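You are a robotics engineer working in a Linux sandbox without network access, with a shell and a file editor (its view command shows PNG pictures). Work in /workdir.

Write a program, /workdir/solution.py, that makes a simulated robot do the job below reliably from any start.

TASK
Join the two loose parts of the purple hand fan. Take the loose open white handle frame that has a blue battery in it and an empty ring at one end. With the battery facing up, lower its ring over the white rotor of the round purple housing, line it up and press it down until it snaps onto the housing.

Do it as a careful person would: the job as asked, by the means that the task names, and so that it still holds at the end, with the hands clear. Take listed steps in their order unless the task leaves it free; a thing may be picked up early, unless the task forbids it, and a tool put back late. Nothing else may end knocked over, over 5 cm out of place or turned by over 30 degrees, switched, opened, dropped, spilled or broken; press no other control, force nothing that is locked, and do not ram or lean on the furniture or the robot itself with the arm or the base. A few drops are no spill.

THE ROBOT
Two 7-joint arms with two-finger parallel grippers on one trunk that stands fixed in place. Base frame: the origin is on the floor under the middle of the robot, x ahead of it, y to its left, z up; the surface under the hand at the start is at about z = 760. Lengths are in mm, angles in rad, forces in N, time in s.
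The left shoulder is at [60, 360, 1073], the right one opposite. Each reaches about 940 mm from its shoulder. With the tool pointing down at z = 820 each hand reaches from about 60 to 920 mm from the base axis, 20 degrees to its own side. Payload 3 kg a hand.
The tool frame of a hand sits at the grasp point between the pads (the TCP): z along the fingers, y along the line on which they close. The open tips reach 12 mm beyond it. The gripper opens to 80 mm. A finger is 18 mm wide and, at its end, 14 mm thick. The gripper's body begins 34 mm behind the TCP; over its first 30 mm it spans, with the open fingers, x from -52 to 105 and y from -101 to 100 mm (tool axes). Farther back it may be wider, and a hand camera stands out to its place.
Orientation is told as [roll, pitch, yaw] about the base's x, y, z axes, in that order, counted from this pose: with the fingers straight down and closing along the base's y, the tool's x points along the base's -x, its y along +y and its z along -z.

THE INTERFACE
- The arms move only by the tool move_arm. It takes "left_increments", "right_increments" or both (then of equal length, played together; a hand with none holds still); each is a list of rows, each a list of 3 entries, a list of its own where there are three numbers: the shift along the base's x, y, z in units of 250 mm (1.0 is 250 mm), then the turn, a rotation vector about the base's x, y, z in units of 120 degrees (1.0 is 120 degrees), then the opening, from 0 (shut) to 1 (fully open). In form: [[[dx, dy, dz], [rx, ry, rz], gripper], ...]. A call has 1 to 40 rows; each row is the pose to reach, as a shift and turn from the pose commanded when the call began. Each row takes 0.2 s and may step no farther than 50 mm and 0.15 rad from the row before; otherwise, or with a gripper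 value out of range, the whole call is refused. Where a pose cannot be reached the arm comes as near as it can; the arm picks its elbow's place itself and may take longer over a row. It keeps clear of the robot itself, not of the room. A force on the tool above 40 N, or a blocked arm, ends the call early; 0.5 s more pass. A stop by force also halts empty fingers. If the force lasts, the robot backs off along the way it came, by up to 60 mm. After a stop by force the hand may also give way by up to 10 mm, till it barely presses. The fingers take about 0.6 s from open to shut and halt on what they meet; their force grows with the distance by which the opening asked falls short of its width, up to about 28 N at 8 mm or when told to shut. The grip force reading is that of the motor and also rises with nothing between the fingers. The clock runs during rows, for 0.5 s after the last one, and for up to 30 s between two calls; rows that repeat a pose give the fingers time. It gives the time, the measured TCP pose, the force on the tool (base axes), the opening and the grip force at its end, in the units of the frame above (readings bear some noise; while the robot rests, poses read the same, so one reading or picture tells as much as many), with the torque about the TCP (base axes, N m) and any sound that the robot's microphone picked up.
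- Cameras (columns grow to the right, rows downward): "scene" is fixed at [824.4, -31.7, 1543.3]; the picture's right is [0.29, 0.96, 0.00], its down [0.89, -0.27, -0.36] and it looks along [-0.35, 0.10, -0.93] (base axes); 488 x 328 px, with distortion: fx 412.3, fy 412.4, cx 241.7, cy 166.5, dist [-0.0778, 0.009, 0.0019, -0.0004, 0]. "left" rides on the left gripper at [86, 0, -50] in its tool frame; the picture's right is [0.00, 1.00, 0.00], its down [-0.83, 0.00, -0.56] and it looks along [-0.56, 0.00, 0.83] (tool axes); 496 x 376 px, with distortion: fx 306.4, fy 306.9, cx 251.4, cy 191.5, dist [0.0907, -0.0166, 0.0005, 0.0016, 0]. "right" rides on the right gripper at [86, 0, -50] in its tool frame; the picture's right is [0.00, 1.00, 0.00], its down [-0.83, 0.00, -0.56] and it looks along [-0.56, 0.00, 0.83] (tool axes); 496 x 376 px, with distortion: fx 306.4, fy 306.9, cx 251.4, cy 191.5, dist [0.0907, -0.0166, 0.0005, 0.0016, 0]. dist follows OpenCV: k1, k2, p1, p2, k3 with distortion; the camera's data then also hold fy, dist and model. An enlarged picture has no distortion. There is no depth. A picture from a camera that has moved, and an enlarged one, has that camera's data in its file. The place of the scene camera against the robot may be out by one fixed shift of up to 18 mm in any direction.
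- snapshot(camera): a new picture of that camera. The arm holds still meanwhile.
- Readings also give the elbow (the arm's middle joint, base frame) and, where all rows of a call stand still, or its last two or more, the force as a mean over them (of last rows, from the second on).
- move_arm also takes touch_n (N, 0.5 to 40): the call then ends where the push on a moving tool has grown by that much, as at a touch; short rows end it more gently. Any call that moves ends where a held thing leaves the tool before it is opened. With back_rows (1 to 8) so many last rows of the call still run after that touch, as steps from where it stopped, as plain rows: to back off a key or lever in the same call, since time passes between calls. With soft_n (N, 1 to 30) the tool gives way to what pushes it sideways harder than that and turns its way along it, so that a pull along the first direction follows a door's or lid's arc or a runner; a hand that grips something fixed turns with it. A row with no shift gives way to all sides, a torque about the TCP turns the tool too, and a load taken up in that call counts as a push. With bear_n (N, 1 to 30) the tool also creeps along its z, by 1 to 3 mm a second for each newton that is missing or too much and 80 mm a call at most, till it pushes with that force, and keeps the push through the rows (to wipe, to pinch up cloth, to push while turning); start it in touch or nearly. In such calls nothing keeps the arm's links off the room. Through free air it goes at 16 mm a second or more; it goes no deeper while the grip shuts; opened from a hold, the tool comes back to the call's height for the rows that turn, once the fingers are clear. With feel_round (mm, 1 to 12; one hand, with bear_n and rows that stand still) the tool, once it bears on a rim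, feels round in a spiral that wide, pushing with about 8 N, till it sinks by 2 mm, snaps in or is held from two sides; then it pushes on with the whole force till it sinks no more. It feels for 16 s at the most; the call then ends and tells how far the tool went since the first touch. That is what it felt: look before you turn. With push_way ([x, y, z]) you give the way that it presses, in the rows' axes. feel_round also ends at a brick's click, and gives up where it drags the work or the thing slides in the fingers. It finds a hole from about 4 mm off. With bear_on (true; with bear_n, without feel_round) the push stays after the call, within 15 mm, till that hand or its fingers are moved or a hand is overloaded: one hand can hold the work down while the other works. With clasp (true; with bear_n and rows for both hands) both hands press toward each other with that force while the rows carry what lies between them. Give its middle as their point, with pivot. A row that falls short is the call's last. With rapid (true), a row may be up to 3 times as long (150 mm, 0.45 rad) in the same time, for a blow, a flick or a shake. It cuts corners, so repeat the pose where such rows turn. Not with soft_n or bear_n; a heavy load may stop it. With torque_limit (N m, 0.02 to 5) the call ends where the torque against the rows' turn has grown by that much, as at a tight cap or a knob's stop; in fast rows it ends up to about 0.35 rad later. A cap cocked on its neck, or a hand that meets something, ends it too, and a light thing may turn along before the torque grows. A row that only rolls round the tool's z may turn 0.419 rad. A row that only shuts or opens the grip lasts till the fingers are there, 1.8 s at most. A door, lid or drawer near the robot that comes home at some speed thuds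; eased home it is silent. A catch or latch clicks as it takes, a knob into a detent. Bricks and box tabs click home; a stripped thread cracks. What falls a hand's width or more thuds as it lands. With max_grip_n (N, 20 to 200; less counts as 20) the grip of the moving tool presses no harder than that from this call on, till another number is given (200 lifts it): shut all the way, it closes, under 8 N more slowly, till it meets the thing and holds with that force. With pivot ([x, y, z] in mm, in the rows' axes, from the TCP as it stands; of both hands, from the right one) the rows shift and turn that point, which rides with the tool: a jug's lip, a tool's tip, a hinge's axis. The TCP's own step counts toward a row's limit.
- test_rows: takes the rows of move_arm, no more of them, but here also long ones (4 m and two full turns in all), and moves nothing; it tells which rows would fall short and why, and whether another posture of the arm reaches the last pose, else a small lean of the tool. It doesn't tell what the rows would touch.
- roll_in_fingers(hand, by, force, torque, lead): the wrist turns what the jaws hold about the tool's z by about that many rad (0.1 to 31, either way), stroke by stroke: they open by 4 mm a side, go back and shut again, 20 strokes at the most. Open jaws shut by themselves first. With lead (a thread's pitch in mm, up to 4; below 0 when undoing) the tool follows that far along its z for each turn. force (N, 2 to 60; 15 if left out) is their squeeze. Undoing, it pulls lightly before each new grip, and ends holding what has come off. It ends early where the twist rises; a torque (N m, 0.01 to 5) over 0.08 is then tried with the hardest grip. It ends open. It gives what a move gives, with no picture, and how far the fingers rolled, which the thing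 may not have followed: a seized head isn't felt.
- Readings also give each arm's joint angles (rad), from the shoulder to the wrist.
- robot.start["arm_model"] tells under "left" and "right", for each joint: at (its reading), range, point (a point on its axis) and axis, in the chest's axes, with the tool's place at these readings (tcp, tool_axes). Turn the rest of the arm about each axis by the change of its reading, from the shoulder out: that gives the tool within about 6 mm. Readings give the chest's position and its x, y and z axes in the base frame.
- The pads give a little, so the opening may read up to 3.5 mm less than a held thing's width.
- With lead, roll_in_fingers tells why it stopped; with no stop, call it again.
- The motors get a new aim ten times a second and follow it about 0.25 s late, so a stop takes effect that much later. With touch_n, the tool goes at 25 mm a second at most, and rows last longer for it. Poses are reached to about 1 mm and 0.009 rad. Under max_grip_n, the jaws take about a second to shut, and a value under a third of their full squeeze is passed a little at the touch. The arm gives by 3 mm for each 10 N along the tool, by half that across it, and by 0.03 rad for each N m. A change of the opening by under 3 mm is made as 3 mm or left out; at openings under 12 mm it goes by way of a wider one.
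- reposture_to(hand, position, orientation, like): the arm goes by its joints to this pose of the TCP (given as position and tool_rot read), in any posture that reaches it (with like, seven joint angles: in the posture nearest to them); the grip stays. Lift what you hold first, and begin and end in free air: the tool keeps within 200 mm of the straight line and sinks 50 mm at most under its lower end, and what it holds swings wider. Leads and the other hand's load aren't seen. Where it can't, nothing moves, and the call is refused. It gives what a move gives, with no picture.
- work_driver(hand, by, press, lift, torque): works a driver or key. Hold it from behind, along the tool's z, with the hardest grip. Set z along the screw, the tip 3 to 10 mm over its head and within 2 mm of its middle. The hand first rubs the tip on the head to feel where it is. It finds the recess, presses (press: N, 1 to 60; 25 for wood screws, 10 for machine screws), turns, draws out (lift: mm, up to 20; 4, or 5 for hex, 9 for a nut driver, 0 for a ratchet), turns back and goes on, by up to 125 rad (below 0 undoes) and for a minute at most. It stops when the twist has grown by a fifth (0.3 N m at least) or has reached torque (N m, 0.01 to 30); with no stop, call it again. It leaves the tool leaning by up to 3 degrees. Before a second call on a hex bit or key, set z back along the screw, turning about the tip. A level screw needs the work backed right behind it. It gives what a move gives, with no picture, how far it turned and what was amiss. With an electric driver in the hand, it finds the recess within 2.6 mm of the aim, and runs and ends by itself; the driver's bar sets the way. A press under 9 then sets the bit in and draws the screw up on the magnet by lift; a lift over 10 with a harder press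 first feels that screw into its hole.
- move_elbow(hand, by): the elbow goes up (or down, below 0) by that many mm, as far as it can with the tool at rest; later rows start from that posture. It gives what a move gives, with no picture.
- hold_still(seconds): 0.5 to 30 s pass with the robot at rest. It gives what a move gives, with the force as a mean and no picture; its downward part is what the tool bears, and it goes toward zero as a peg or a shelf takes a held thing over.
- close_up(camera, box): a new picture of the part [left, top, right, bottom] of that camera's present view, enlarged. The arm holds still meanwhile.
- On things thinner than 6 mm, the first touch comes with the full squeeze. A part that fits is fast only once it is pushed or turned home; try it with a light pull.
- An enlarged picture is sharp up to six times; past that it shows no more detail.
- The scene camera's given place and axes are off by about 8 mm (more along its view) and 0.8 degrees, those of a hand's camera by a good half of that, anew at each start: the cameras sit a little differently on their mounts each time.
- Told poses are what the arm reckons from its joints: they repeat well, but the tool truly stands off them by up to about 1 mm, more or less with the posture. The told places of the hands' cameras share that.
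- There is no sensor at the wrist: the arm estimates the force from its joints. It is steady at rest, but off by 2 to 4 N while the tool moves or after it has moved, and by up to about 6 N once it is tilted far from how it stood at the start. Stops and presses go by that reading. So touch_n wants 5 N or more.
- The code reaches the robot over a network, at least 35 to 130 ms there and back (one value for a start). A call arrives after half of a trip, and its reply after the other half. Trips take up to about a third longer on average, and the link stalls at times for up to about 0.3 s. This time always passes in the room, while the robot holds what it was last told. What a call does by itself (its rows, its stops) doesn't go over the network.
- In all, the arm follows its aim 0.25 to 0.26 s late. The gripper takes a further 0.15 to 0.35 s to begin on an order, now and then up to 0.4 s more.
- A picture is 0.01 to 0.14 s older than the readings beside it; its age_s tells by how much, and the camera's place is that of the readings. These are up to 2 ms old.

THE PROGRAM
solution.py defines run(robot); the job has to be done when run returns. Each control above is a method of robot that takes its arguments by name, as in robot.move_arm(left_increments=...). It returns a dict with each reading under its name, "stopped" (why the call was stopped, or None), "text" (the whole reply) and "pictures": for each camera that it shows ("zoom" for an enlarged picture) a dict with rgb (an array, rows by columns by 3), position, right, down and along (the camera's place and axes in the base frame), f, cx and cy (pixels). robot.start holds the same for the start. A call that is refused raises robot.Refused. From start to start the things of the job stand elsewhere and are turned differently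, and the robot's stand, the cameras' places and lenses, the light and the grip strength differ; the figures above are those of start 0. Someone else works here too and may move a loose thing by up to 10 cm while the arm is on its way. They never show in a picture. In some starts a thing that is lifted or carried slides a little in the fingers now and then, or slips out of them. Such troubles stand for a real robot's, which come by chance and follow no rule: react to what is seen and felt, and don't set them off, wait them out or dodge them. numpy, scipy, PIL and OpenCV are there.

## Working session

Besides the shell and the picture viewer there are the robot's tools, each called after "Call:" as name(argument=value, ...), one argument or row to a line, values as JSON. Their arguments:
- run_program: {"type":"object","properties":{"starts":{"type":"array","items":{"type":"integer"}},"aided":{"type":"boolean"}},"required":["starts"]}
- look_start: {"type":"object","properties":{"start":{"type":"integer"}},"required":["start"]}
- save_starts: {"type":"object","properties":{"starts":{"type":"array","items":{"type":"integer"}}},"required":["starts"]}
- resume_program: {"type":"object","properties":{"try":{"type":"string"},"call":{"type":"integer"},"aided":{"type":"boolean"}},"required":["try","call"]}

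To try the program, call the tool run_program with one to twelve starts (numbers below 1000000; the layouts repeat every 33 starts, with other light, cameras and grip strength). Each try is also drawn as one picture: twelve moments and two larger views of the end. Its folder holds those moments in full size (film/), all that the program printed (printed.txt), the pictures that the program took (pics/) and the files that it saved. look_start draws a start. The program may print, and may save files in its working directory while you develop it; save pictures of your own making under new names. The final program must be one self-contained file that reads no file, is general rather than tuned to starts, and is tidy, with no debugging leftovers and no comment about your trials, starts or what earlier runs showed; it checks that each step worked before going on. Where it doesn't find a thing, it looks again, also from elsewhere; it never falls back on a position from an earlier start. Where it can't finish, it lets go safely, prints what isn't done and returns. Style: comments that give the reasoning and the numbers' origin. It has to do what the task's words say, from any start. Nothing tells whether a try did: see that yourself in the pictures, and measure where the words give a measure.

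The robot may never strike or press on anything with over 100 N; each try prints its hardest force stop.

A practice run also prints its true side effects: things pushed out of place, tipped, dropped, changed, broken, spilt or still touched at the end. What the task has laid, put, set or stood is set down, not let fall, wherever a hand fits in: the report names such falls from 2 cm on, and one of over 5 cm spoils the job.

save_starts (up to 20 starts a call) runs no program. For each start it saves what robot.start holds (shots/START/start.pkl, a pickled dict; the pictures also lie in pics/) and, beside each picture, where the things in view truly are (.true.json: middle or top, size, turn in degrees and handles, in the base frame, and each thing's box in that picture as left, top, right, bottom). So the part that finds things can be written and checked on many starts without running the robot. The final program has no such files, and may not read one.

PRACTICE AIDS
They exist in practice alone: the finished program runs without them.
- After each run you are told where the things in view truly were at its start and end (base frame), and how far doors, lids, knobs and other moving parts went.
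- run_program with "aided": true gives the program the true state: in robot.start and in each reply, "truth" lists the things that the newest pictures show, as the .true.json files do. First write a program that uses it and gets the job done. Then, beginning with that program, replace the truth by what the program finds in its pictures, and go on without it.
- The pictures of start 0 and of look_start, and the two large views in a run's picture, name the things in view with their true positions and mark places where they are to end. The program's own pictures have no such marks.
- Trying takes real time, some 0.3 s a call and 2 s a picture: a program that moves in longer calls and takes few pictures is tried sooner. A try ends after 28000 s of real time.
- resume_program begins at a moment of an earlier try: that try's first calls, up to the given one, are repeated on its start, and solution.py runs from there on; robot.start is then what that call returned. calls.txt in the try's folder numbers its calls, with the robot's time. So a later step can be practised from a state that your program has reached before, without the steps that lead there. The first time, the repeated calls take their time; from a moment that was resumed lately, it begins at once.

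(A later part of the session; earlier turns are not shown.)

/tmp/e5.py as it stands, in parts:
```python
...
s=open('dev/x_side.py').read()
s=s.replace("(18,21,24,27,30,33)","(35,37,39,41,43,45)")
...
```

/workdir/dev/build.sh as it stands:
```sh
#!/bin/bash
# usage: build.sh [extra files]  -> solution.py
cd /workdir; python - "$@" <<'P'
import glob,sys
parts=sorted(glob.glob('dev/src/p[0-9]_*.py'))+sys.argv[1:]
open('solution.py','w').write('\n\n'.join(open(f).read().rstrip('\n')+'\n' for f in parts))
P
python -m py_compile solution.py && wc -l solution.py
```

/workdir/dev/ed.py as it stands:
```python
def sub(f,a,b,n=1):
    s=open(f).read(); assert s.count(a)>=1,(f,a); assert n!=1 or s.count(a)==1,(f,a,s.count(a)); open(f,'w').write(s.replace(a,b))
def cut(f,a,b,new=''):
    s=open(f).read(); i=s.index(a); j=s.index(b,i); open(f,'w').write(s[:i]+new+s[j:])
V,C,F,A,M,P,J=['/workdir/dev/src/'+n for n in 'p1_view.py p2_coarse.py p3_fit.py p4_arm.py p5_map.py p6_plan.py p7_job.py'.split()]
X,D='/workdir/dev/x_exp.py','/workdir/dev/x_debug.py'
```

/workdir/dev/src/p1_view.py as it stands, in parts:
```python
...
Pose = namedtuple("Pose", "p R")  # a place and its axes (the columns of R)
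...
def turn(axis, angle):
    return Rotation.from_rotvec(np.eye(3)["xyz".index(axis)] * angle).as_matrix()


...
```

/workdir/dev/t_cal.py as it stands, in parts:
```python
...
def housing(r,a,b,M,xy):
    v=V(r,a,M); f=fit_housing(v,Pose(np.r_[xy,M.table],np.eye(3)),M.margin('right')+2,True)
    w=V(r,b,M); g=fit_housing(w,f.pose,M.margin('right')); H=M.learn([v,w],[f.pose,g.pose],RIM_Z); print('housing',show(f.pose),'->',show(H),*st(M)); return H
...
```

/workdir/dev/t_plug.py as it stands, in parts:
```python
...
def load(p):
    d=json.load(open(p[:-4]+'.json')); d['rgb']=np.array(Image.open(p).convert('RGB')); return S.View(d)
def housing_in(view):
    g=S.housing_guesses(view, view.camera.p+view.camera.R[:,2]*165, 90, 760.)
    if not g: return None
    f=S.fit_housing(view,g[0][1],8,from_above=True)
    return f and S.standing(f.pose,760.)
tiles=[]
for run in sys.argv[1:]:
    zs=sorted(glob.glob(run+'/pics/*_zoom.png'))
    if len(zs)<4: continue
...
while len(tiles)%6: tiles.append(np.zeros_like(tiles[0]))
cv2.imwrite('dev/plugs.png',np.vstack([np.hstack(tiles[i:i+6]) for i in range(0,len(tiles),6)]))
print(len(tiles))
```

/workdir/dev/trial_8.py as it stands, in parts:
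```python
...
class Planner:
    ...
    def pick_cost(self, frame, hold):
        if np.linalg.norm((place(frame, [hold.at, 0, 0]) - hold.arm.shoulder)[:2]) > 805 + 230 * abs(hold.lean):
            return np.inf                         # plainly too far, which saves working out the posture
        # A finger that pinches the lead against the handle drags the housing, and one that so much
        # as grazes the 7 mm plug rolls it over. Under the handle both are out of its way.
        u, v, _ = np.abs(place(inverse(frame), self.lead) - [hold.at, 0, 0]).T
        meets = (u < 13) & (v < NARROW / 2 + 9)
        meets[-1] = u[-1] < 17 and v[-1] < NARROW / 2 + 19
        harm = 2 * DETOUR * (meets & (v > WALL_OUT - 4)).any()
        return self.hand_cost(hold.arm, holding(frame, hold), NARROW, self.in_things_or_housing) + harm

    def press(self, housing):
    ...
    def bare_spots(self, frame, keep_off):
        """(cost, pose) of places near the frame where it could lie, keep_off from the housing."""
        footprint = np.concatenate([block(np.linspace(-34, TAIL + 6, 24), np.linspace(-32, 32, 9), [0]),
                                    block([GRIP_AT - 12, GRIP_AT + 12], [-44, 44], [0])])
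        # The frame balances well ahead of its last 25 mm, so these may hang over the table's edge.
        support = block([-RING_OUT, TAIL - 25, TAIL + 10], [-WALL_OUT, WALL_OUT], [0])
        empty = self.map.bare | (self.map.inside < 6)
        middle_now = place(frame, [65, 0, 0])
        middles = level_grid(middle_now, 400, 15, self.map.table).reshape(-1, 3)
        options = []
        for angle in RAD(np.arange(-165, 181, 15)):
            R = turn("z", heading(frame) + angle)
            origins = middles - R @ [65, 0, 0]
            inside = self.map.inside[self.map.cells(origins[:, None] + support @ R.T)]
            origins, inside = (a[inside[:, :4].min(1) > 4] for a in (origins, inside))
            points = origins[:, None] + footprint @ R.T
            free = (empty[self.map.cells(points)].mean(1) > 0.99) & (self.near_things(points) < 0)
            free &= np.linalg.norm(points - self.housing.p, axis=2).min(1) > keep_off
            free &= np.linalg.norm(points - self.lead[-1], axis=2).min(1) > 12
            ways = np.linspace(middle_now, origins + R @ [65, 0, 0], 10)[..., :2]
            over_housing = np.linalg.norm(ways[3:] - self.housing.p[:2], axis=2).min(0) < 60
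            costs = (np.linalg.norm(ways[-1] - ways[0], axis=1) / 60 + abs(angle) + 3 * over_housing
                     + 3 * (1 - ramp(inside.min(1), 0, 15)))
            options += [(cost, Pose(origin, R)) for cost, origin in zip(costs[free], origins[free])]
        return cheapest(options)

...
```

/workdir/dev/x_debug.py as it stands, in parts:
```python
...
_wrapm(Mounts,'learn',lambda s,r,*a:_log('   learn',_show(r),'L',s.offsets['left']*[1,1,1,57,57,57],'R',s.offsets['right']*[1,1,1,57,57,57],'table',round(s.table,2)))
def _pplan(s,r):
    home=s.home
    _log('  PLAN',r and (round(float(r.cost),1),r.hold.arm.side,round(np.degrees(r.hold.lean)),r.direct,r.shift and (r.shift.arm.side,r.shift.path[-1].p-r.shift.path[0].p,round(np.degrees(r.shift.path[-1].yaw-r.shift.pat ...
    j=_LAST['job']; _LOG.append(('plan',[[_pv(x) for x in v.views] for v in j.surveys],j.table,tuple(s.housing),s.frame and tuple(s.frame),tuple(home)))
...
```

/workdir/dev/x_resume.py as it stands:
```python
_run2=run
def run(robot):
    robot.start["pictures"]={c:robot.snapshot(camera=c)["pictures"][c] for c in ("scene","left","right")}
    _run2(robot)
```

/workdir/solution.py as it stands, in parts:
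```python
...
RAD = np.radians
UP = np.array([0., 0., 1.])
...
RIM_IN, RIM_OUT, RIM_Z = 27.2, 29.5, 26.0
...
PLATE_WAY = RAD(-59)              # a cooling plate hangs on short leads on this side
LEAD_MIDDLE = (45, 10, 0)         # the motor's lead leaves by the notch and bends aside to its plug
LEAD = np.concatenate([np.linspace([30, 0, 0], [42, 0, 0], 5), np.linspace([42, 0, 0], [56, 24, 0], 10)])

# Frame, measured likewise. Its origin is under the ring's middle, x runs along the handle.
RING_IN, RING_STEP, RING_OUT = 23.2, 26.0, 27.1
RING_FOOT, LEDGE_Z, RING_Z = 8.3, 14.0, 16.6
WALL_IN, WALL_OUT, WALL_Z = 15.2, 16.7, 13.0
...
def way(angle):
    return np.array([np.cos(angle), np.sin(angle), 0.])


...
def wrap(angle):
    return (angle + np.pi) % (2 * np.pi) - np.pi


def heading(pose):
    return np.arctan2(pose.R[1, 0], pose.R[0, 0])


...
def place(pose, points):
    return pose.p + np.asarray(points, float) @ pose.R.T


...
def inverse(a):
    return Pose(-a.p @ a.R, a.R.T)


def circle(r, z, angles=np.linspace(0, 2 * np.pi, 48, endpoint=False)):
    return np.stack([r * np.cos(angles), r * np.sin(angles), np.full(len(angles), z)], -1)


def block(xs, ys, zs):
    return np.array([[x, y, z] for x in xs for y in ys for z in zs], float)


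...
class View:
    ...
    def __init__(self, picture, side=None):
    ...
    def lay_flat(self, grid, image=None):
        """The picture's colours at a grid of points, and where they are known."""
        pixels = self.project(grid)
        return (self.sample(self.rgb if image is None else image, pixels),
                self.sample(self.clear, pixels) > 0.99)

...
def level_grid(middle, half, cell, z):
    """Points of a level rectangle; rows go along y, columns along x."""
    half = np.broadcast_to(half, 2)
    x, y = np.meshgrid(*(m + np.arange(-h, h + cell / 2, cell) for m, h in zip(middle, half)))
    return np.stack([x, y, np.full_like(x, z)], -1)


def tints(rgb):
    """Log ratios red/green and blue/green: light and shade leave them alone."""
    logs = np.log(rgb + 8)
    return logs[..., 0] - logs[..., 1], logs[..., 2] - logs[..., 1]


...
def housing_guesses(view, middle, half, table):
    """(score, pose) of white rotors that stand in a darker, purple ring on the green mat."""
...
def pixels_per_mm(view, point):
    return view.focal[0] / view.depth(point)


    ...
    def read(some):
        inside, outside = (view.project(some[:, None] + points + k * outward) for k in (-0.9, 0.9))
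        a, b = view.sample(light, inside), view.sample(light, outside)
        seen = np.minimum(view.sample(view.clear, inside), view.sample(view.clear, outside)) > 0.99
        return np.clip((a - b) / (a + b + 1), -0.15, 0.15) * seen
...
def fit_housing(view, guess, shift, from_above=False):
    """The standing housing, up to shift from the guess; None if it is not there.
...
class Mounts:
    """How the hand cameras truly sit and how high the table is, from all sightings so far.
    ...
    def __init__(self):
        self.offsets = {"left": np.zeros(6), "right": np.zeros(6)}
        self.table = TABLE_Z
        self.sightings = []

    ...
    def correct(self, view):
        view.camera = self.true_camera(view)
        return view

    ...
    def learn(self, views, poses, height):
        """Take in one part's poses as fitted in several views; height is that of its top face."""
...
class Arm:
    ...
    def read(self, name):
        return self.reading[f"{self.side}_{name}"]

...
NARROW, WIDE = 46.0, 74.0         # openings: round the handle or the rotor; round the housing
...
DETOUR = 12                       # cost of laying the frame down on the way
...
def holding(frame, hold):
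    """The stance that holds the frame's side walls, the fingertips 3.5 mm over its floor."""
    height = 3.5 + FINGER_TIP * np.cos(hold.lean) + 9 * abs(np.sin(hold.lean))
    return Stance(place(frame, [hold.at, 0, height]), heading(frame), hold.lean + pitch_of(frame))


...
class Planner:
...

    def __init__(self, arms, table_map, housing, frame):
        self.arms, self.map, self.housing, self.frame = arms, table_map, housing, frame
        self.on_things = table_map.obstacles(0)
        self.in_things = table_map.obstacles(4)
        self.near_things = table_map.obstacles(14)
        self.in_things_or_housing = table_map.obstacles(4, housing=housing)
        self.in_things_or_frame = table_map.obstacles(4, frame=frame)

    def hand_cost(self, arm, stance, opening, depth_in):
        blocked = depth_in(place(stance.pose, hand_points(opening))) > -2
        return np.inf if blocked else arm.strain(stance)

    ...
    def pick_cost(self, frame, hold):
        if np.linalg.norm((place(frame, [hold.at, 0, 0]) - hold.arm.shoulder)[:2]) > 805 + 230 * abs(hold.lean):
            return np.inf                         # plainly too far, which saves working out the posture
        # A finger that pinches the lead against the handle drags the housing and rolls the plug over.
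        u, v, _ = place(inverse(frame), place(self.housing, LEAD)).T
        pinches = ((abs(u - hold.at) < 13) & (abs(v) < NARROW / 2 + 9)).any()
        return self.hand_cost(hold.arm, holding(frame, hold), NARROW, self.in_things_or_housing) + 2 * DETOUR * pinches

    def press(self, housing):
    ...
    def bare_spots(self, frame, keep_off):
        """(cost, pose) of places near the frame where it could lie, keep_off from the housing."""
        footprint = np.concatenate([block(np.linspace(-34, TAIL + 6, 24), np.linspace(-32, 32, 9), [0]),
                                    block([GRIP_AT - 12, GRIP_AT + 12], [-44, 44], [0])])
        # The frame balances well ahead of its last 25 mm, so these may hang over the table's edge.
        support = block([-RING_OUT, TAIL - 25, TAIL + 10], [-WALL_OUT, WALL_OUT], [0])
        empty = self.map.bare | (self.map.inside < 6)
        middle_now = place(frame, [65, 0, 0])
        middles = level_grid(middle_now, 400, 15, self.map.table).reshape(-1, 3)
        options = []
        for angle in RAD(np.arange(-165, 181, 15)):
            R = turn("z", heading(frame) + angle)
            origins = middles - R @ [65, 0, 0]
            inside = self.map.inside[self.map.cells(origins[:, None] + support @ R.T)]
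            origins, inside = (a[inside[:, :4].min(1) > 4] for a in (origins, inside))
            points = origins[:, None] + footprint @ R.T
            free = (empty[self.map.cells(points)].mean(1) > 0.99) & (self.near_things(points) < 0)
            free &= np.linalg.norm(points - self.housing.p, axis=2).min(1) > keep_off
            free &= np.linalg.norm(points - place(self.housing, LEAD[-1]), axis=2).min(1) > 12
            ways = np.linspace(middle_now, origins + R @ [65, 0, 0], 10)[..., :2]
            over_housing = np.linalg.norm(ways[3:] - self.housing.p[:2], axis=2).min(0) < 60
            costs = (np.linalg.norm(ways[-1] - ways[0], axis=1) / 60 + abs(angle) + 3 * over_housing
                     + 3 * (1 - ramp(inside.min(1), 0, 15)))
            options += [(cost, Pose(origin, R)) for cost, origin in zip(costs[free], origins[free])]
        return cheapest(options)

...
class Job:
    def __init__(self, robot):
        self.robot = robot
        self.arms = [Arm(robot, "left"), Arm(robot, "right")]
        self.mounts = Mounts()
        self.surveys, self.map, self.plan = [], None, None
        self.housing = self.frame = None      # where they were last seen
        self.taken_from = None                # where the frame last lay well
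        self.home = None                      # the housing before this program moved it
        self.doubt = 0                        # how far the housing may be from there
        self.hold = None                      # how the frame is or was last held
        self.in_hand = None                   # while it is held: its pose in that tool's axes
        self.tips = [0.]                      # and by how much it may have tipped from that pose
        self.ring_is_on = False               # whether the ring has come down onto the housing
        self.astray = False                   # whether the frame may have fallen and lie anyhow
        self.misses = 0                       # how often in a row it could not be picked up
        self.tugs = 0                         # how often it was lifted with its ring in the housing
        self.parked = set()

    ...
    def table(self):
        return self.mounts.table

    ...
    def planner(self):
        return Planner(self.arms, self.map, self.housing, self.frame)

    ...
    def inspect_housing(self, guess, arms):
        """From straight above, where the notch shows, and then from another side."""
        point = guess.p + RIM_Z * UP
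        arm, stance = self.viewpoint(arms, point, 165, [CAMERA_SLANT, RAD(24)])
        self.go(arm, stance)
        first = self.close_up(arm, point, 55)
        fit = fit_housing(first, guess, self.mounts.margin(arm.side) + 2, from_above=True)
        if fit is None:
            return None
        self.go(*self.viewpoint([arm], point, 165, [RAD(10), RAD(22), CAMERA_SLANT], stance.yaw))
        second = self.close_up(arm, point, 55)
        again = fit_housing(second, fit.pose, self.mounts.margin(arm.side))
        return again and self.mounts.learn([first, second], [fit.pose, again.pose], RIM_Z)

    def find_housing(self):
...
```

Call:
resume_program(
  try="118_start282",
  call=62,
)

```text
start 282: the program ran to its end; ended at 132 s after 1 calls; force stops 0; side effects: none; picture: runs/121_start282/film.png
truly, at the start (base frame, mm): motor housing middle [695.0, -88.0, 773.0], turned 119.0 degrees; square hanging loop middle [629.0, -226.0, 761.0], turned 159.0 degrees; small screw middle [505.0, -445.0, 761.0], turned -159.0 degrees; small screw middle [525.0, -444.0, 761.0], turned -123.0 degrees; small screw middle [523.0, -453.0, 761.0], turned 50.0 degrees; small screw middle [504.0, -459.0, 761.0], turned 36.0 degrees; small screw middle [518.0, -462.0, 761.0], turned 115.0 degrees; driver lever middle [448.0, -514.0, 802.0], turned to -0.0 degrees (shut 0.0, open 7.0); small screw middle [515.0, -471.0, 761.0], turned -162.0 degrees; electric screwdriver middle [440.0, -510.0, 778.0], turned -116.0 degrees; screw tray middle [670.0, -408.0, 773.0], turned -129.0 degrees; fan rotor middle [695.0, -88.0, 793.0], turned to 0.0 degrees (shut 0.0, open 360.0); driver bit middle [539.0, -559.0, 778.0], turned to 0.0 degrees (shut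 0.0, open 360.0); screw tray middle [745.0, -360.0, 773.0], turned -131.0 degrees; cooling plate middle [735.0, -111.0, 762.0], turned 53.0 degrees; motor lead middle [726.0, -62.0, 775.0]
truly, at the end (base frame, mm): motor housing middle [693.0, -100.0, 773.0], turned 146.0 degrees; fan rotor middle [693.0, -100.0, 793.0], turned to 0.2 degrees (shut 0.0, open 360.0); cooling plate middle [733.0, -111.0, 762.0], turned 58.0 degrees; motor lead middle [725.0, -75.0, 776.0]; motor plug middle [749.0, -72.0, 764.0], turned 38.0 degrees; handle frame middle [723.0, -33.0, 771.0], turned 83.0 degrees; battery cell middle [758.0, -37.0, 772.0], turned 83.0 degrees; round hanging loop middle [835.0, -112.0, 769.0], turned -115.0 degrees; handle frame middle [914.0, -149.0, 781.0], turned -115.0 degrees; rear shell middle [914.0, -149.0, 793.0], turned -115.0 degrees; screw tray middle [745.0, -360.0, 773.0], turned -131.0 degrees; cooling plate middle [949.0, -134.0, 762.0], turned -153.0 degrees; fan rotor middle [960.0, -171.0, 796.0], turned to -0.0 degrees (shut 0.0, open 360.0); screw tray middle [670.0, -408.0, 773.0], turned -129.0 degrees; hand fan middle [962.0, -172.0, 776.0], turned -115.0 degrees; rear shell middle [734.0, 622.0, 663.0], turned 135.0 degrees
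truly, parts that move: driver lever turns from 0 (shut) to 7 (open) degrees: -0 at the start, -0 to -0 on the way, -0 at the end; fan rotor turns from 0 (shut) to 360 (open) degrees: 0 at the start, 0 to 0.2 on the way, 0.2 at the end; driver bit turns from 0 (shut) to 360 (open) degrees: 0 at the start, 0 to 0 on the way, 0 at the end; fan rotor turns from 0 (shut) to 360 (open) degrees: 0 at the start, 0 to 0 on the way, -0 at the end; fan button slides from 0 (shut) to 1 (open) mm: -0 at the start, -0 to -0 on the way, -0 at the end; fan rotor turns from 0 (shut) to 360 (open) degrees: -0 at the start, -0 to -0 on the way, -0 at the end; vane wheel turns from 0 (shut) to 360 (open) degrees: 0 at the start, 0 to 0 on the way, 0 at the end; fan rotor turns from 0 (shut) to 360 (open) degrees: -0 at the start, -0 to -0 on the way, -0 at the end
```

```bash
cd /workdir && cp dev/final_candidate_7.py solution.py
```

```text
(no output)
```

```bash
cd /workdir && rm -r dev/src && cp -r dev/src_ctx16a dev/src && sed -n 30,56p dev/src/p3_fit.py && sed -n 150,235p dev/src/p3_fit.py
```

```text
def nudge(pose, step, pivot):
    """The pose shifted by step[:3] and turned by step[3:] about pivot, all in its own axes."""
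    R = Rotation.from_rotvec(step[3:6]).as_matrix()
    return chain(pose, Pose(step[:3] + pivot - R @ pivot, R))


def lightness(view, sigma):
    """Red plus blue: high on white and on purple, low on the green mat."""
    return cv2.GaussianBlur(view.rgb[..., 0] + view.rgb[..., 2], (0, 0), sigma) + 20


def pixels_per_mm(view, point):
    return view.focal[0] / view.depth(point)


def edge_contrast(view, light, places, points, outward):
    """With the points set at each of the places: how much lighter it is just inside than outside."""
    def read(some):
        inside, outside = (view.project(some[:, None] + points + k * outward) for k in (-0.9, 0.9))
        a, b = view.sample(light, inside), view.sample(light, outside)
        seen = np.minimum(view.sample(view.clear, inside), view.sample(view.clear, outside)) > 0.99
        return np.clip((a - b) / (a + b + 1), -0.15, 0.15) * seen
    return np.concatenate([read(places[k:k + 200]) for k in range(0, len(places), 200)])     # to spare memory


def search_pose(view, edges, pose, spans):
    score = rim.sum(1, keepdims=True) + width * ndimage.uniform_filter1d(sill - rim, width, 1, mode="wrap")
    at, k = np.unravel_index(score.argmax(), score.shape)
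    return Pose(places[at], turn("z", angles[k]))


def fit_housing(view, guess, shift, from_above=False):
    """The standing housing, up to shift from the guess; None if it is not there.

    The notch shows well only from straight above; seen from elsewhere, the guess keeps its turn.
    """
    if from_above:
        pose = search_notch(view, guess, shift)
    else:
        pose = search_pose(view, past_rotor(view, guess, RIM_EDGES), guess, (shift + 2, shift + 2, shift, 0, 0, 0))
    edges, spread = past_rotor(view, pose, RIM_EDGES), (shift, shift, shift, 0.003, 0.003, 0.05)
    pose = fit_pose(view, edges, pose, spread, Pose(guess.p, pose.R)).pose
    if from_above:
        pose = search_pose(view, NOTCH_EDGES, pose, (0, 0, 0, 0, 0, RAD(8)))
        edges = np.concatenate([edges, NOTCH_EDGES])
    fit = fit_pose(view, edges, pose, spread, Pose(guess.p, pose.R))
    return fit if fit.share > 0.62 and fit.count > 45 else None


def fit_frame(view, guess, shift, tilt, edges=None):
    """The frame, up to shift and tilt from the guess; None if it is not there."""
    if edges is None:
        # The ledge round the ring is its outline, except where its side faces the camera.
        sight = unit(place(inverse(guess), view.camera.p))
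        edges = np.concatenate([FRAME_EDGES, LEDGE_EDGES[LEDGE_EDGES[:, 1] @ sight < 0.2]])
    pose = search_pose(view, edges, guess, (shift + 2, shift + 2, shift, 0, tilt, RAD(3)))
    fit = fit_pose(view, edges, pose, (shift, shift, shift, 0.003 + tilt / 2, 0.003 + tilt, 0.05), guess)
    return fit if fit.share > 0.5 and fit.count > 80 else None


def fit_held_frame(view, guess):
    """The ring in front of the camera. The jaws let it slide and tip, but not roll or swing."""
    spread = (5, 3, 5, 0.01, 0.1, 0.01)
    fit = fit_pose(view, RING_EDGES, guess, spread)
    for spans in ((4, 3, 4, 0, RAD(3), 0), (12, 1, 24, 0, RAD(21), 0)):
        if fit.share < 0.75:
            other = fit_pose(view, RING_EDGES, search_pose(view, RING_EDGES, guess, spans), spread)
            fit = max(fit, other, key=lambda f: f.share * f.count)
    return fit if fit.share > 0.45 and fit.count > 55 else None      # the rotor may hide half of it


class Mounts:
    """How the hand cameras truly sit and how high the table is, from all sightings so far.

    A part that stands still must come out at one place from every side. That is linear in the
    cameras' small shifts and turns, the table's height and the places of the parts.
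    """

    def __init__(self):
        self.offsets = {"left": np.zeros(6), "right": np.zeros(6)}
        self.table = TABLE_Z
        self.sightings = []

    def true_camera(self, view):
        return nudge(view.told, self.offsets[view.side], np.zeros(3))

    def correct(self, view):
        view.camera = self.true_camera(view)
        return view

    def knows(self, side):
        return any(seen[0][0] == side for seen in self.sightings)

    def margin(self, side):
        """How far off a part may seem in this hand's pictures: three times the told error at first."""
        return 7 if self.knows(side) else 15

    def learn(self, views, poses, height):
        """Take in one part's poses as fitted in several views; height is that of its top face."""
        self.sightings.append([(view.side, view.told, place(inverse(view.camera), pose.p + height * UP), height)
                               for view, pose in zip(views, poses)])
        n = 13 + 2 * len(self.sightings)
        # Told errors of a hand camera: about 4.5 mm, more along its view, and 0.45 degrees.
        errors = [3.5, 3.5, 5.5, 0.005, 0.005, 0.005]
        rows = [np.eye(13, n) / np.r_[errors, errors, 1.][:, None]]
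        values = [np.zeros(13)]
        for k, seen in enumerate(self.sightings):
            for side, told, point, top in seen:
                row = np.zeros((3, n))
                at = 6 * (side == "right")
                row[:, at:at + 6] = np.hstack([-np.eye(3), np.cross(np.eye(3), point)])
                row[:, [13 + 2 * k, 14 + 2 * k, 12]] = told.R.T
```

```bash
cd /workdir && python - <<'E'
exec(open('dev/ed.py').read())
sub(V,'''LEAD_MIDDLE = (45, 10, 0)         # the motor's lead leaves by the notch and bends aside to its plug
LEAD = np.concatenate([np.linspace([30, 0, 0], [42, 0, 0], 5), np.linspace([42, 0, 0], [56, 24, 0], 10)])
''','''# The motor's lead leaves by the notch and bends; from there one straight leg runs aside to its plug.
LEAD_BEND, LEAD_MIDDLE = (42, 0, 0), (45, 10, 0)
LEG_LENGTH, LEG_WAY = 28.0, RAD(60)
''')
sub(F,'''def fit_frame(view, guess, shift, tilt, edges=None):
''','''def trace_lead(views, housing):
    """Points of the motor's red lead, its plug last; a shift or a knock swings its leg about."""
    swings = RAD(np.arange(-168, 61, 4))
    steps = np.linspace(0, LEG_LENGTH, 10)
    legs = place(housing, [LEAD_BEND + np.outer(steps, way(LEG_WAY + swing)) for swing in swings])
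    on_red = 0
    for view in views:
        red, blue = tints(view.rgb)
        # The lead reads about 1, brown cardboard under 0.4.
        off = ndimage.distance_transform_edt(np.minimum(red, red - blue) < 0.5) / pixels_per_mm(view, housing.p)
        on_red = np.maximum(on_red, view.lay_flat(legs + 8 * UP, np.exp(-off / 4).astype(np.float32))[0])
    # Where something covers the lead, it is taken to lie as usual.
    leg = legs[(on_red[:, 3:].mean(1) + 0.05 * np.cos(swings)).argmax()]
    return np.r_[np.linspace(place(housing, [RIM_OUT, 0, 0]), leg[0], 5), leg]


def fit_frame(view, guess, shift, tilt, edges=None):
''')
sub(P,'''    def __init__(self, arms, table_map, housing, frame):
        self.arms, self.map, self.housing, self.frame = arms, table_map, housing, frame
''','''    def __init__(self, arms, table_map, housing, lead, frame):
        self.arms, self.map, self.housing, self.lead, self.frame = arms, table_map, housing, lead, frame
''')
sub(P,'''        # A finger that pinches the lead against the handle drags the housing and rolls the plug over.
        u, v, _ = place(inverse(frame), place(self.housing, LEAD)).T
        pinches = ((abs(u - hold.at) < 13) & (abs(v) < NARROW / 2 + 9)).any()
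        return self.hand_cost(hold.arm, holding(frame, hold), NARROW, self.in_things_or_housing) + 2 * DETOUR * pinches
''','''        # A finger that pinches the lead against the handle drags the housing, and one that so much
        # as grazes the 7 mm plug rolls it over. Under the handle both are out of its way.
        u, v, _ = np.abs(place(inverse(frame), self.lead) - [hold.at, 0, 0]).T
        meets = (u < 13) & (v < NARROW / 2 + 9)
        meets[-1] = u[-1] < 17 and v[-1] < NARROW / 2 + 19
        harm = 2 * DETOUR * (meets & (v > WALL_OUT - 4)).any()
        return self.hand_cost(hold.arm, holding(frame, hold), NARROW, self.in_things_or_housing) + harm
''')
sub(P,"points - place(self.housing, LEAD[-1]), axis=2).min(1) > 12","points - self.lead[-1], axis=2).min(1) > 12")
sub(J,"Planner(self.arms, self.map, self.housing, self.frame)","Planner(self.arms, self.map, self.housing, self.lead, self.frame)")
sub(J,'''        self.housing = self.frame = None      # where they were last seen
''','''        self.housing = self.lead = self.frame = None      # where they were last seen
''')
sub(J,'''        return again and self.mounts.learn([first, second], [fit.pose, again.pose], RIM_Z)
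''','''        if again is None:
            return None
        found = self.mounts.learn([first, second], [fit.pose, again.pose], RIM_Z)
        self.lead = trace_lead([self.mounts.correct(view) for view in (first, second)], found)
        return found
''')
sub(D,"def _pplan(s,r):\n    home=s.home\n","def _pplan(s,r,home):\n")
E
dev/build.sh && cp solution.py dev/trial_8.py && cp dev/final_candidate_7.py solution.py
cat > dev/t_plug3.py <<'E'
exec(open('dev/t_plug.py').read().split('tiles=[]')[0].replace('final_candidate_7','trial_8'))
import time
tiles=[]; SC=0.55
for run in sys.argv[2:]:
    zs=sorted(glob.glob(run+'/pics/*_zoom.png')); i=0
    while i+1<len(zs):
        a,b=load(zs[i]),load(zs[i+1]); a.side=b.side='right'
        if -a.camera.R[2,2]<0.97: i+=1; continue
        h=housing_in(a)
        if h is None: i+=1; continue
        g=S.housing_guesses(a, a.camera.p+a.camera.R[:,2]*165, 90, 760.)
        f1=S.fit_housing(a,g[0][1],8,from_above=True); f2=S.fit_housing(b,f1.pose,15)
        i+=2
        if f2 is None: continue
        m=S.Mounts(); h=m.learn([a,b],[f1.pose,f2.pose],S.RIM_Z); t=time.process_time()
        lead=S.trace_lead([m.correct(a),m.correct(b)],h); t=time.process_time()-t
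        sw=np.degrees(S.wrap(np.arctan2(*(lead[-1]-lead[5])[1::-1])-S.heading(h)))
        if sys.argv[1]=='odd' and abs(sw-60)<9 and i<=2: continue
        grid=S.level_grid([45,0],[45,45],SC,0); pts=S.place(h,grid.reshape(-1,3)+[0,0,6]).reshape(grid.shape)
        x,ka=a.lay_flat(pts); y,kb=b.lay_flat(pts)
        im=np.ascontiguousarray(np.where(ka[...,None],x,y).astype('u1')[...,::-1])
        for p in lead:
            q=S.place(S.inverse(h),p); cv2.circle(im,tuple(int(v) for v in (q[:2]-grid[0,0,:2])/SC),1,(0,255,255),-1)
        cv2.putText(im,f"{run[-3:]} #{i//2} {sw:.0f}",(3,14),0,0.5,(255,255,255),1)
        tiles.append(im)
print(len(tiles),t)
while len(tiles)%10: tiles.append(np.zeros_like(tiles[0]))
cv2.imwrite('dev/plugs.png',np.vstack([np.hstack(tiles[i:i+10]) for i in range(0,len(tiles),10)]))
E
python dev/t_plug3.py odd runs/078_* runs/079_* runs/099_* runs/118_* runs/120_* runs/066_start237 runs/065*
```

```text
1784 solution.py
70 0.036181892999991305
```

View /workdir/dev/plugs.png

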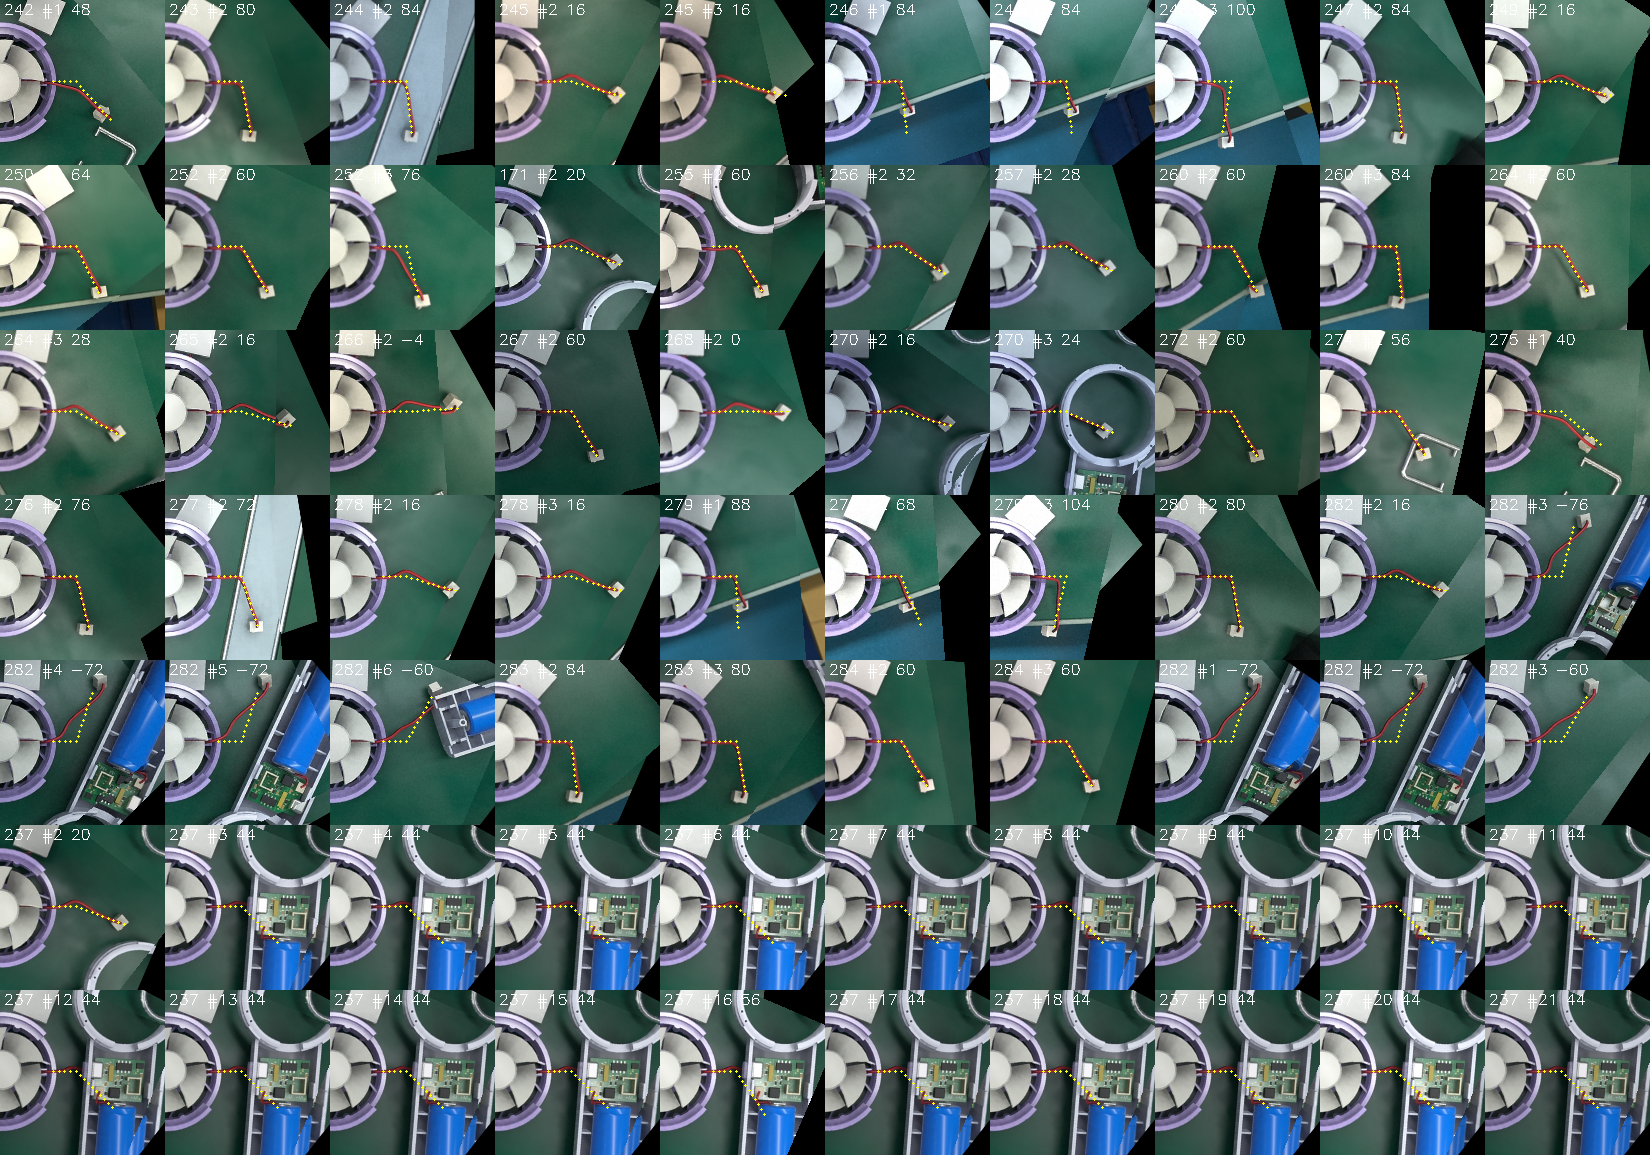

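```bash
cd /workdir && python - <<'E'
exec(open('dev/ed.py').read())
cut(V,"# The motor's lead leaves by the notch and bends; from there","\n# Frame, measured likewise",
'''LEAD_MIDDLE = (45, 10, 0)         # the motor's lead leaves by the notch and bends aside to its plug
LEAD_LEGS, LEAD_BEND = (12, 28), RAD(60)
''')
cut(F,"def trace_lead(","def fit_frame(",'''def trace_lead(views, housing):
    """Points of the motor's red lead, its plug last; a shift or a knock swings its two legs about."""
    shapes = block(RAD(np.arange(-45, 46, 15)), RAD(np.arange(-108, 121, 4)), [0])[:, :2]
    links = [np.repeat([2 * way(angle) for angle in shape], np.array(LEAD_LEGS) // 2, 0) for shape in shapes]
    leads = place(housing, np.cumsum(links, 1) + [RIM_OUT, 0, 0])
    on_red = 0
    for view in views:
        red, blue = tints(view.rgb)
        # The lead reads about 1, brown cardboard under 0.4. It arches about 9 mm over the table.
        off = ndimage.distance_transform_edt(np.minimum(red, red - blue) < 0.5) / pixels_per_mm(view, housing.p)
        on_red = np.maximum(on_red, view.lay_flat(leads + 9 * UP, np.exp(-off / 4).astype(np.float32))[0])
    # Where something covers the lead, it is taken to lie as usual.
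    return leads[(on_red.mean(1) + 0.05 * np.cos(shapes - [0, LEAD_BEND]).sum(1)).argmax()]


''')
E
dev/build.sh && cp solution.py dev/trial_8.py && cp dev/final_candidate_7.py solution.py
sed -i 's/lead\[-1\]-lead\[5\]/lead[-1]-lead[6]/' dev/t_plug3.py; sed -i 's/zs=sorted(glob.glob(run+.\/pics\/\*_zoom.png.)); i=0/zs=sorted(glob.glob(run+"\/pics\/*_zoom.png"))[:12]; i=0/' dev/t_plug3.py
python dev/t_plug3.py odd runs/078_* runs/099_* runs/118_* runs/120_* runs/066_start237
```

```text
1782 solution.py
49 0.03199064399998974
```

View /workdir/dev/plugs.png

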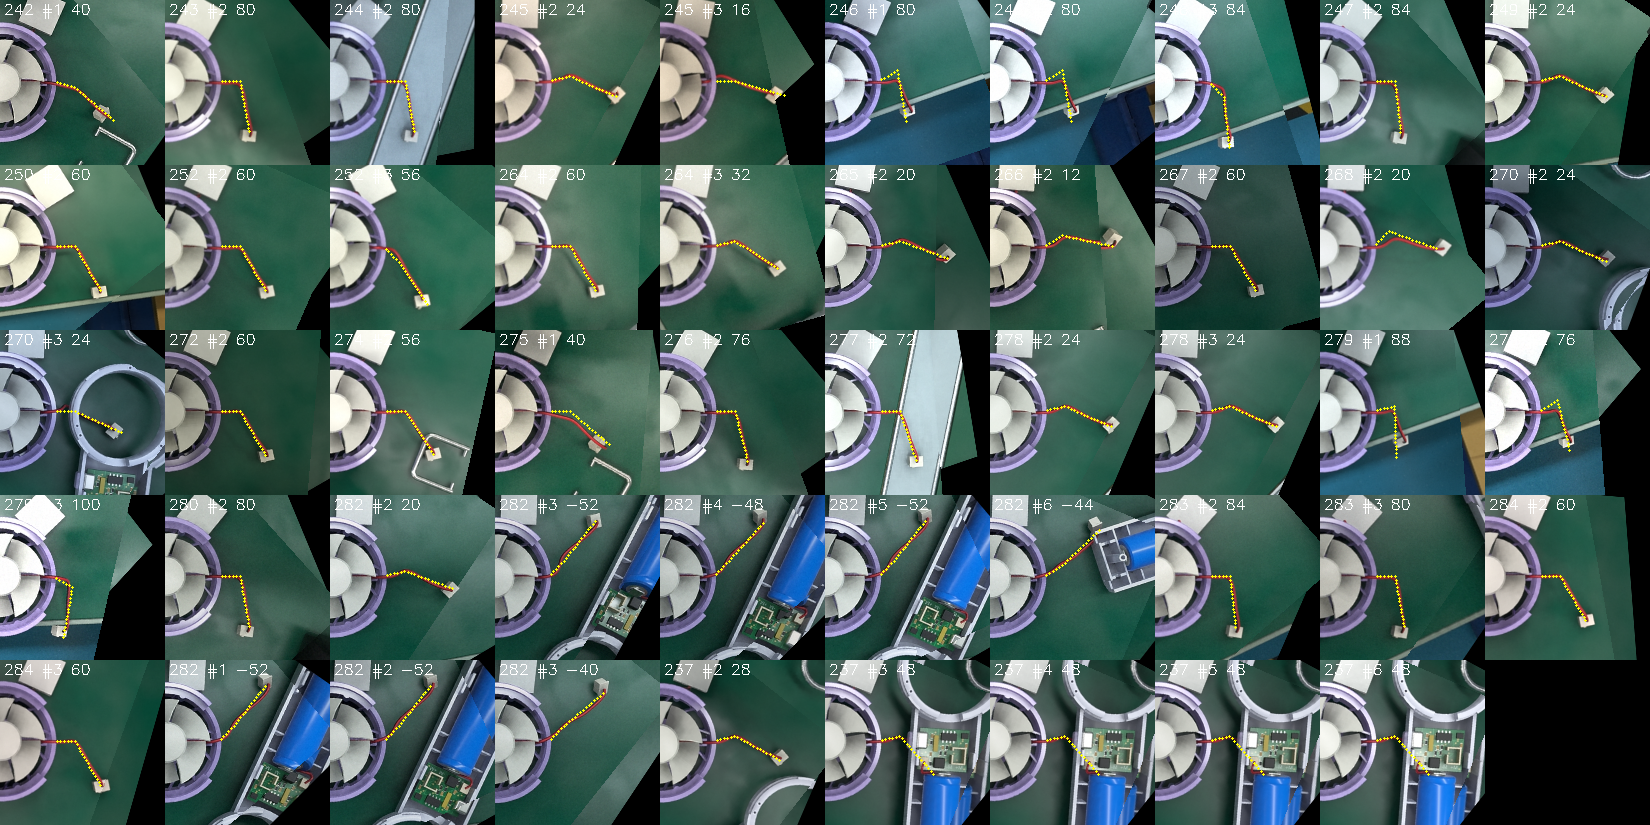

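```bash
cd /workdir && cat > dev/x_home.py <<'E'
_plan0=Planner.plan
Planner.plan=lambda s,home:_plan0(s,Pose(np.array([695.,-88.,760.]),turn("z",RAD(29.5))))
E
dev/build.sh dev/x_debug.py dev/x_resume.py dev/x_home.py
```

```text
1856 solution.py
```

Call:
resume_program(
  try="118_start282",
  call=62,
)

```text
start 282: the program ran to its end; ended at 216 s after 50 calls; force stops 0; side effects: none; picture: runs/122_start282/film.png
truly, at the start (base frame, mm): motor housing middle [695.0, -88.0, 773.0], turned 119.0 degrees; square hanging loop middle [629.0, -226.0, 761.0], turned 159.0 degrees; small screw middle [505.0, -445.0, 761.0], turned -159.0 degrees; small screw middle [525.0, -444.0, 761.0], turned -123.0 degrees; small screw middle [523.0, -453.0, 761.0], turned 50.0 degrees; small screw middle [504.0, -459.0, 761.0], turned 36.0 degrees; small screw middle [518.0, -462.0, 761.0], turned 115.0 degrees; driver lever middle [448.0, -514.0, 802.0], turned to -0.0 degrees (shut 0.0, open 7.0); small screw middle [515.0, -471.0, 761.0], turned -162.0 degrees; electric screwdriver middle [440.0, -510.0, 778.0], turned -116.0 degrees; screw tray middle [670.0, -408.0, 773.0], turned -129.0 degrees; fan rotor middle [695.0, -88.0, 793.0], turned to 0.0 degrees (shut 0.0, open 360.0); driver bit middle [539.0, -559.0, 778.0], turned to 0.0 degrees (shut 0.0, open 360.0); screw tray middle [745.0, -360.0, 773.0], turned -131.0 degrees; cooling plate middle [735.0, -111.0, 762.0], turned 53.0 degrees; motor lead middle [726.0, -62.0, 775.0]
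truly, at the end (base frame, mm): motor housing middle [695.0, -101.0, 776.0], turned 148.0 degrees; driver bit middle [539.0, -559.0, 778.0], turned to 0.0 degrees (shut 0.0, open 360.0); driver lever middle [448.0, -514.0, 802.0], turned to -0.0 degrees (shut 0.0, open 7.0); small screw middle [556.0, -489.0, 761.0], turned -149.0 degrees; small screw middle [556.0, -482.0, 761.0], turned 141.0 degrees; small screw middle [562.0, -472.0, 761.0], turned -124.0 degrees; small screw middle [554.0, -468.0, 761.0], turned 91.0 degrees; small screw middle [545.0, -469.0, 761.0], turned 81.0 degrees; small screw middle [538.0, -464.0, 761.0], turned -6.0 degrees; small screw middle [552.0, -456.0, 761.0], turned -94.0 degrees; small screw middle [544.0, -457.0, 761.0], turned -67.0 degrees; electric screwdriver middle [440.0, -510.0, 778.0], turned -116.0 degrees; screw tray middle [670.0, -408.0, 773.0], turned -129.0 degrees; air speed tester middle [492.0, -786.0, 778.0], turned -135.0 degrees; vane wheel middle [560.0, -800.0, 783.0], turned to 0.0 degrees (shut 0.0, open 360.0); rear shell middle [299.0, -615.0, 793.0], turned -131.0 degrees
truly, parts that move: driver lever turns from 0 (shut) to 7 (open) degrees: -0 at the start, -0 to -0 on the way, -0 at the end; fan rotor turns from 0 (shut) to 360 (open) degrees: 0 at the start, 0 to 0.2 on the way, 0.2 at the end; driver bit turns from 0 (shut) to 360 (open) degrees: 0 at the start, 0 to 0 on the way, 0 at the end; fan rotor turns from 0 (shut) to 360 (open) degrees: 0.2 at the start, 0.2 to 0.2 on the way, 0.2 at the end; fan rotor turns from 0 (shut) to 360 (open) degrees: -0 at the start, -0 to -0 on the way, -0 at the end; fan button slides from 0 (shut) to 1 (open) mm: -0 at the start, -0 to -0 on the way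, -0 at the end; fan rotor turns from 0 (shut) to 360 (open) degrees: 0.2 at the start, 0.2 to 0.2 on the way, 0.2 at the end; fan rotor turns from 0 (shut) to 360 (open) degrees: 0.5 at the start, 0.5 to 0.5 on the way, 0.5 at the end
The frame is snapped onto the housing.
```

```bash
cd /workdir && cp dev/final_candidate_7.py solution.py; grep -A12 "PLAN" runs/122_start282/log.txt | grep -v "fit_\|battery" | cut -c1-190 | head -40
```

```text
  PLAN (3.4, 'right', 14, np.True_, None) room 0
pick_frame t 156.6 cpu 15
     move r 17 [720.87 -36.22 853.25] [-6. 20.] err [-0.47  0.22  0.05] F [0.5, -0.4, 0.4] gap 80.0 q3 0.255 q7 0.553    
   learn [672.81 -27.6  760.39   0.     0.    -6.23] L [0. 0. 0. 0. 0. 0.] R [ 2.31 -2.81  9.07  0.04  0.04 -0.  ] table 760.39
     move r 2 [728.48 -33.68 847.71] [-6.23 14.  ] err [-0.58 -0.02  0.09] F [-0.1, -0.6, -0.3] gap 46.0 q3 0.236 q7 0.567    
     move r 2 [728.48 -33.68 802.71] [-6.23 14.  ] err [ 0.02  0.08 -0.31] F [0.7, 0.6, 0.4] gap 46.0 q3 0.227 q7 0.56    
     move r 6 [728.48 -33.68 777.71] [-6.23 14.  ] err [-0.18  0.38  0.09] F [-0.1, 0.8, 0.2] gap 46.0 q3 0.222 q7 0.557    
     move r 5 [728.48 -33.68 777.71] [-6.23 14.  ] err [-0.08  0.28  0.29] F [-0.6, 0.5, 0.8] gap 33.2 q3 0.222 q7 0.557    
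carry t 174.6 cpu 16
     move r 20 [724.08 -53.97 832.71] [56.37 14.  ] err [0.22 0.67 0.69] F [1.3, 0.6, -0.6] gap 33.2 q3 0.316 q7 -0.36   ('ring-h', array([ 0.63,  0.2 , 55.4 ,  0.  ,  0.  , -0.32])) 
lower_ring t 179.8 cpu 17
line_up t 179.8 cpu 17
```

```bash
cd /workdir && dev/build.sh dev/x_debug.py dev/x_resume.py dev/x_home.py
```

```text
1856 solution.py
```

Call:
resume_program(
  try="118_start282",
  call=79,
)

```text
start 282: the program ran to its end; ended at 321 s after 90 calls; force stops 0; side effects: plug was pushed out of place; picture: runs/123_start282/film.png
truly, at the start (base frame, mm): motor housing middle [695.0, -88.0, 773.0], turned 119.0 degrees; square hanging loop middle [629.0, -226.0, 761.0], turned 159.0 degrees; small screw middle [505.0, -445.0, 761.0], turned -159.0 degrees; small screw middle [525.0, -444.0, 761.0], turned -123.0 degrees; small screw middle [523.0, -453.0, 761.0], turned 50.0 degrees; small screw middle [504.0, -459.0, 761.0], turned 36.0 degrees; small screw middle [518.0, -462.0, 761.0], turned 115.0 degrees; driver lever middle [448.0, -514.0, 802.0], turned to -0.0 degrees (shut 0.0, open 7.0); small screw middle [515.0, -471.0, 761.0], turned -162.0 degrees; electric screwdriver middle [440.0, -510.0, 778.0], turned -116.0 degrees; screw tray middle [670.0, -408.0, 773.0], turned -129.0 degrees; fan rotor middle [695.0, -88.0, 793.0], turned to 0.0 degrees (shut 0.0, open 360.0); driver bit middle [539.0, -559.0, 778.0], turned to 0.0 degrees (shut 0.0, open 360.0); screw tray middle [745.0, -360.0, 773.0], turned -131.0 degrees; cooling plate middle [735.0, -111.0, 762.0], turned 53.0 degrees; motor lead middle [726.0, -62.0, 775.0]
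truly, at the end (base frame, mm): motor housing middle [697.0, -98.0, 776.0], turned 146.0 degrees; driver bit middle [539.0, -559.0, 778.0], turned to 0.0 degrees (shut 0.0, open 360.0); driver lever middle [448.0, -514.0, 802.0], turned to -0.0 degrees (shut 0.0, open 7.0); small screw middle [556.0, -489.0, 761.0], turned -149.0 degrees; small screw middle [556.0, -482.0, 761.0], turned 141.0 degrees; small screw middle [562.0, -472.0, 761.0], turned -124.0 degrees; small screw middle [554.0, -468.0, 761.0], turned 91.0 degrees; small screw middle [545.0, -469.0, 761.0], turned 81.0 degrees; small screw middle [538.0, -464.0, 761.0], turned -6.0 degrees; small screw middle [552.0, -456.0, 761.0], turned -94.0 degrees; small screw middle [544.0, -457.0, 761.0], turned -67.0 degrees; electric screwdriver middle [440.0, -510.0, 778.0], turned -116.0 degrees; screw tray middle [670.0, -408.0, 773.0], turned -129.0 degrees; air speed tester middle [492.0, -786.0, 778.0], turned -135.0 degrees; vane wheel middle [560.0, -800.0, 783.0], turned to 0.0 degrees (shut 0.0, open 360.0); rear shell middle [299.0, -615.0, 793.0], turned -131.0 degrees
truly, parts that move: driver lever turns from 0 (shut) to 7 (open) degrees: -0 at the start, -0 to -0 on the way, -0 at the end; fan rotor turns from 0 (shut) to 360 (open) degrees: 0 at the start, -0.3 to 0 on the way, -0.3 at the end; driver bit turns from 0 (shut) to 360 (open) degrees: 0 at the start, 0 to 0 on the way, 0 at the end; fan rotor turns from 0 (shut) to 360 (open) degrees: -0.3 at the start, -0.3 to -0.3 on the way, -0.3 at the end; fan rotor turns from 0 (shut) to 360 (open) degrees: -0 at the start, -0 to -0 on the way, -0 at the end; fan button slides from 0 (shut) to 1 (open) mm: -0 at the start, -0 to -0 on the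 way, -0 at the end; long carton flap turns from 0 (shut) to 180 (open) degrees: 215.6 at the start, 215.6 to 215.6 on the way, 215.6 at the end; fan rotor turns from 0 (shut) to 360 (open) degrees: -0.8 at the start, -0.9 to -0.8 on the way, -0.9 at the end
Trouble: the right arm was stopped: stopped in row 5 (right hand): the held thing left the tool; the commanded pose is now the measured one.
The frame is snapped onto the housing.
```

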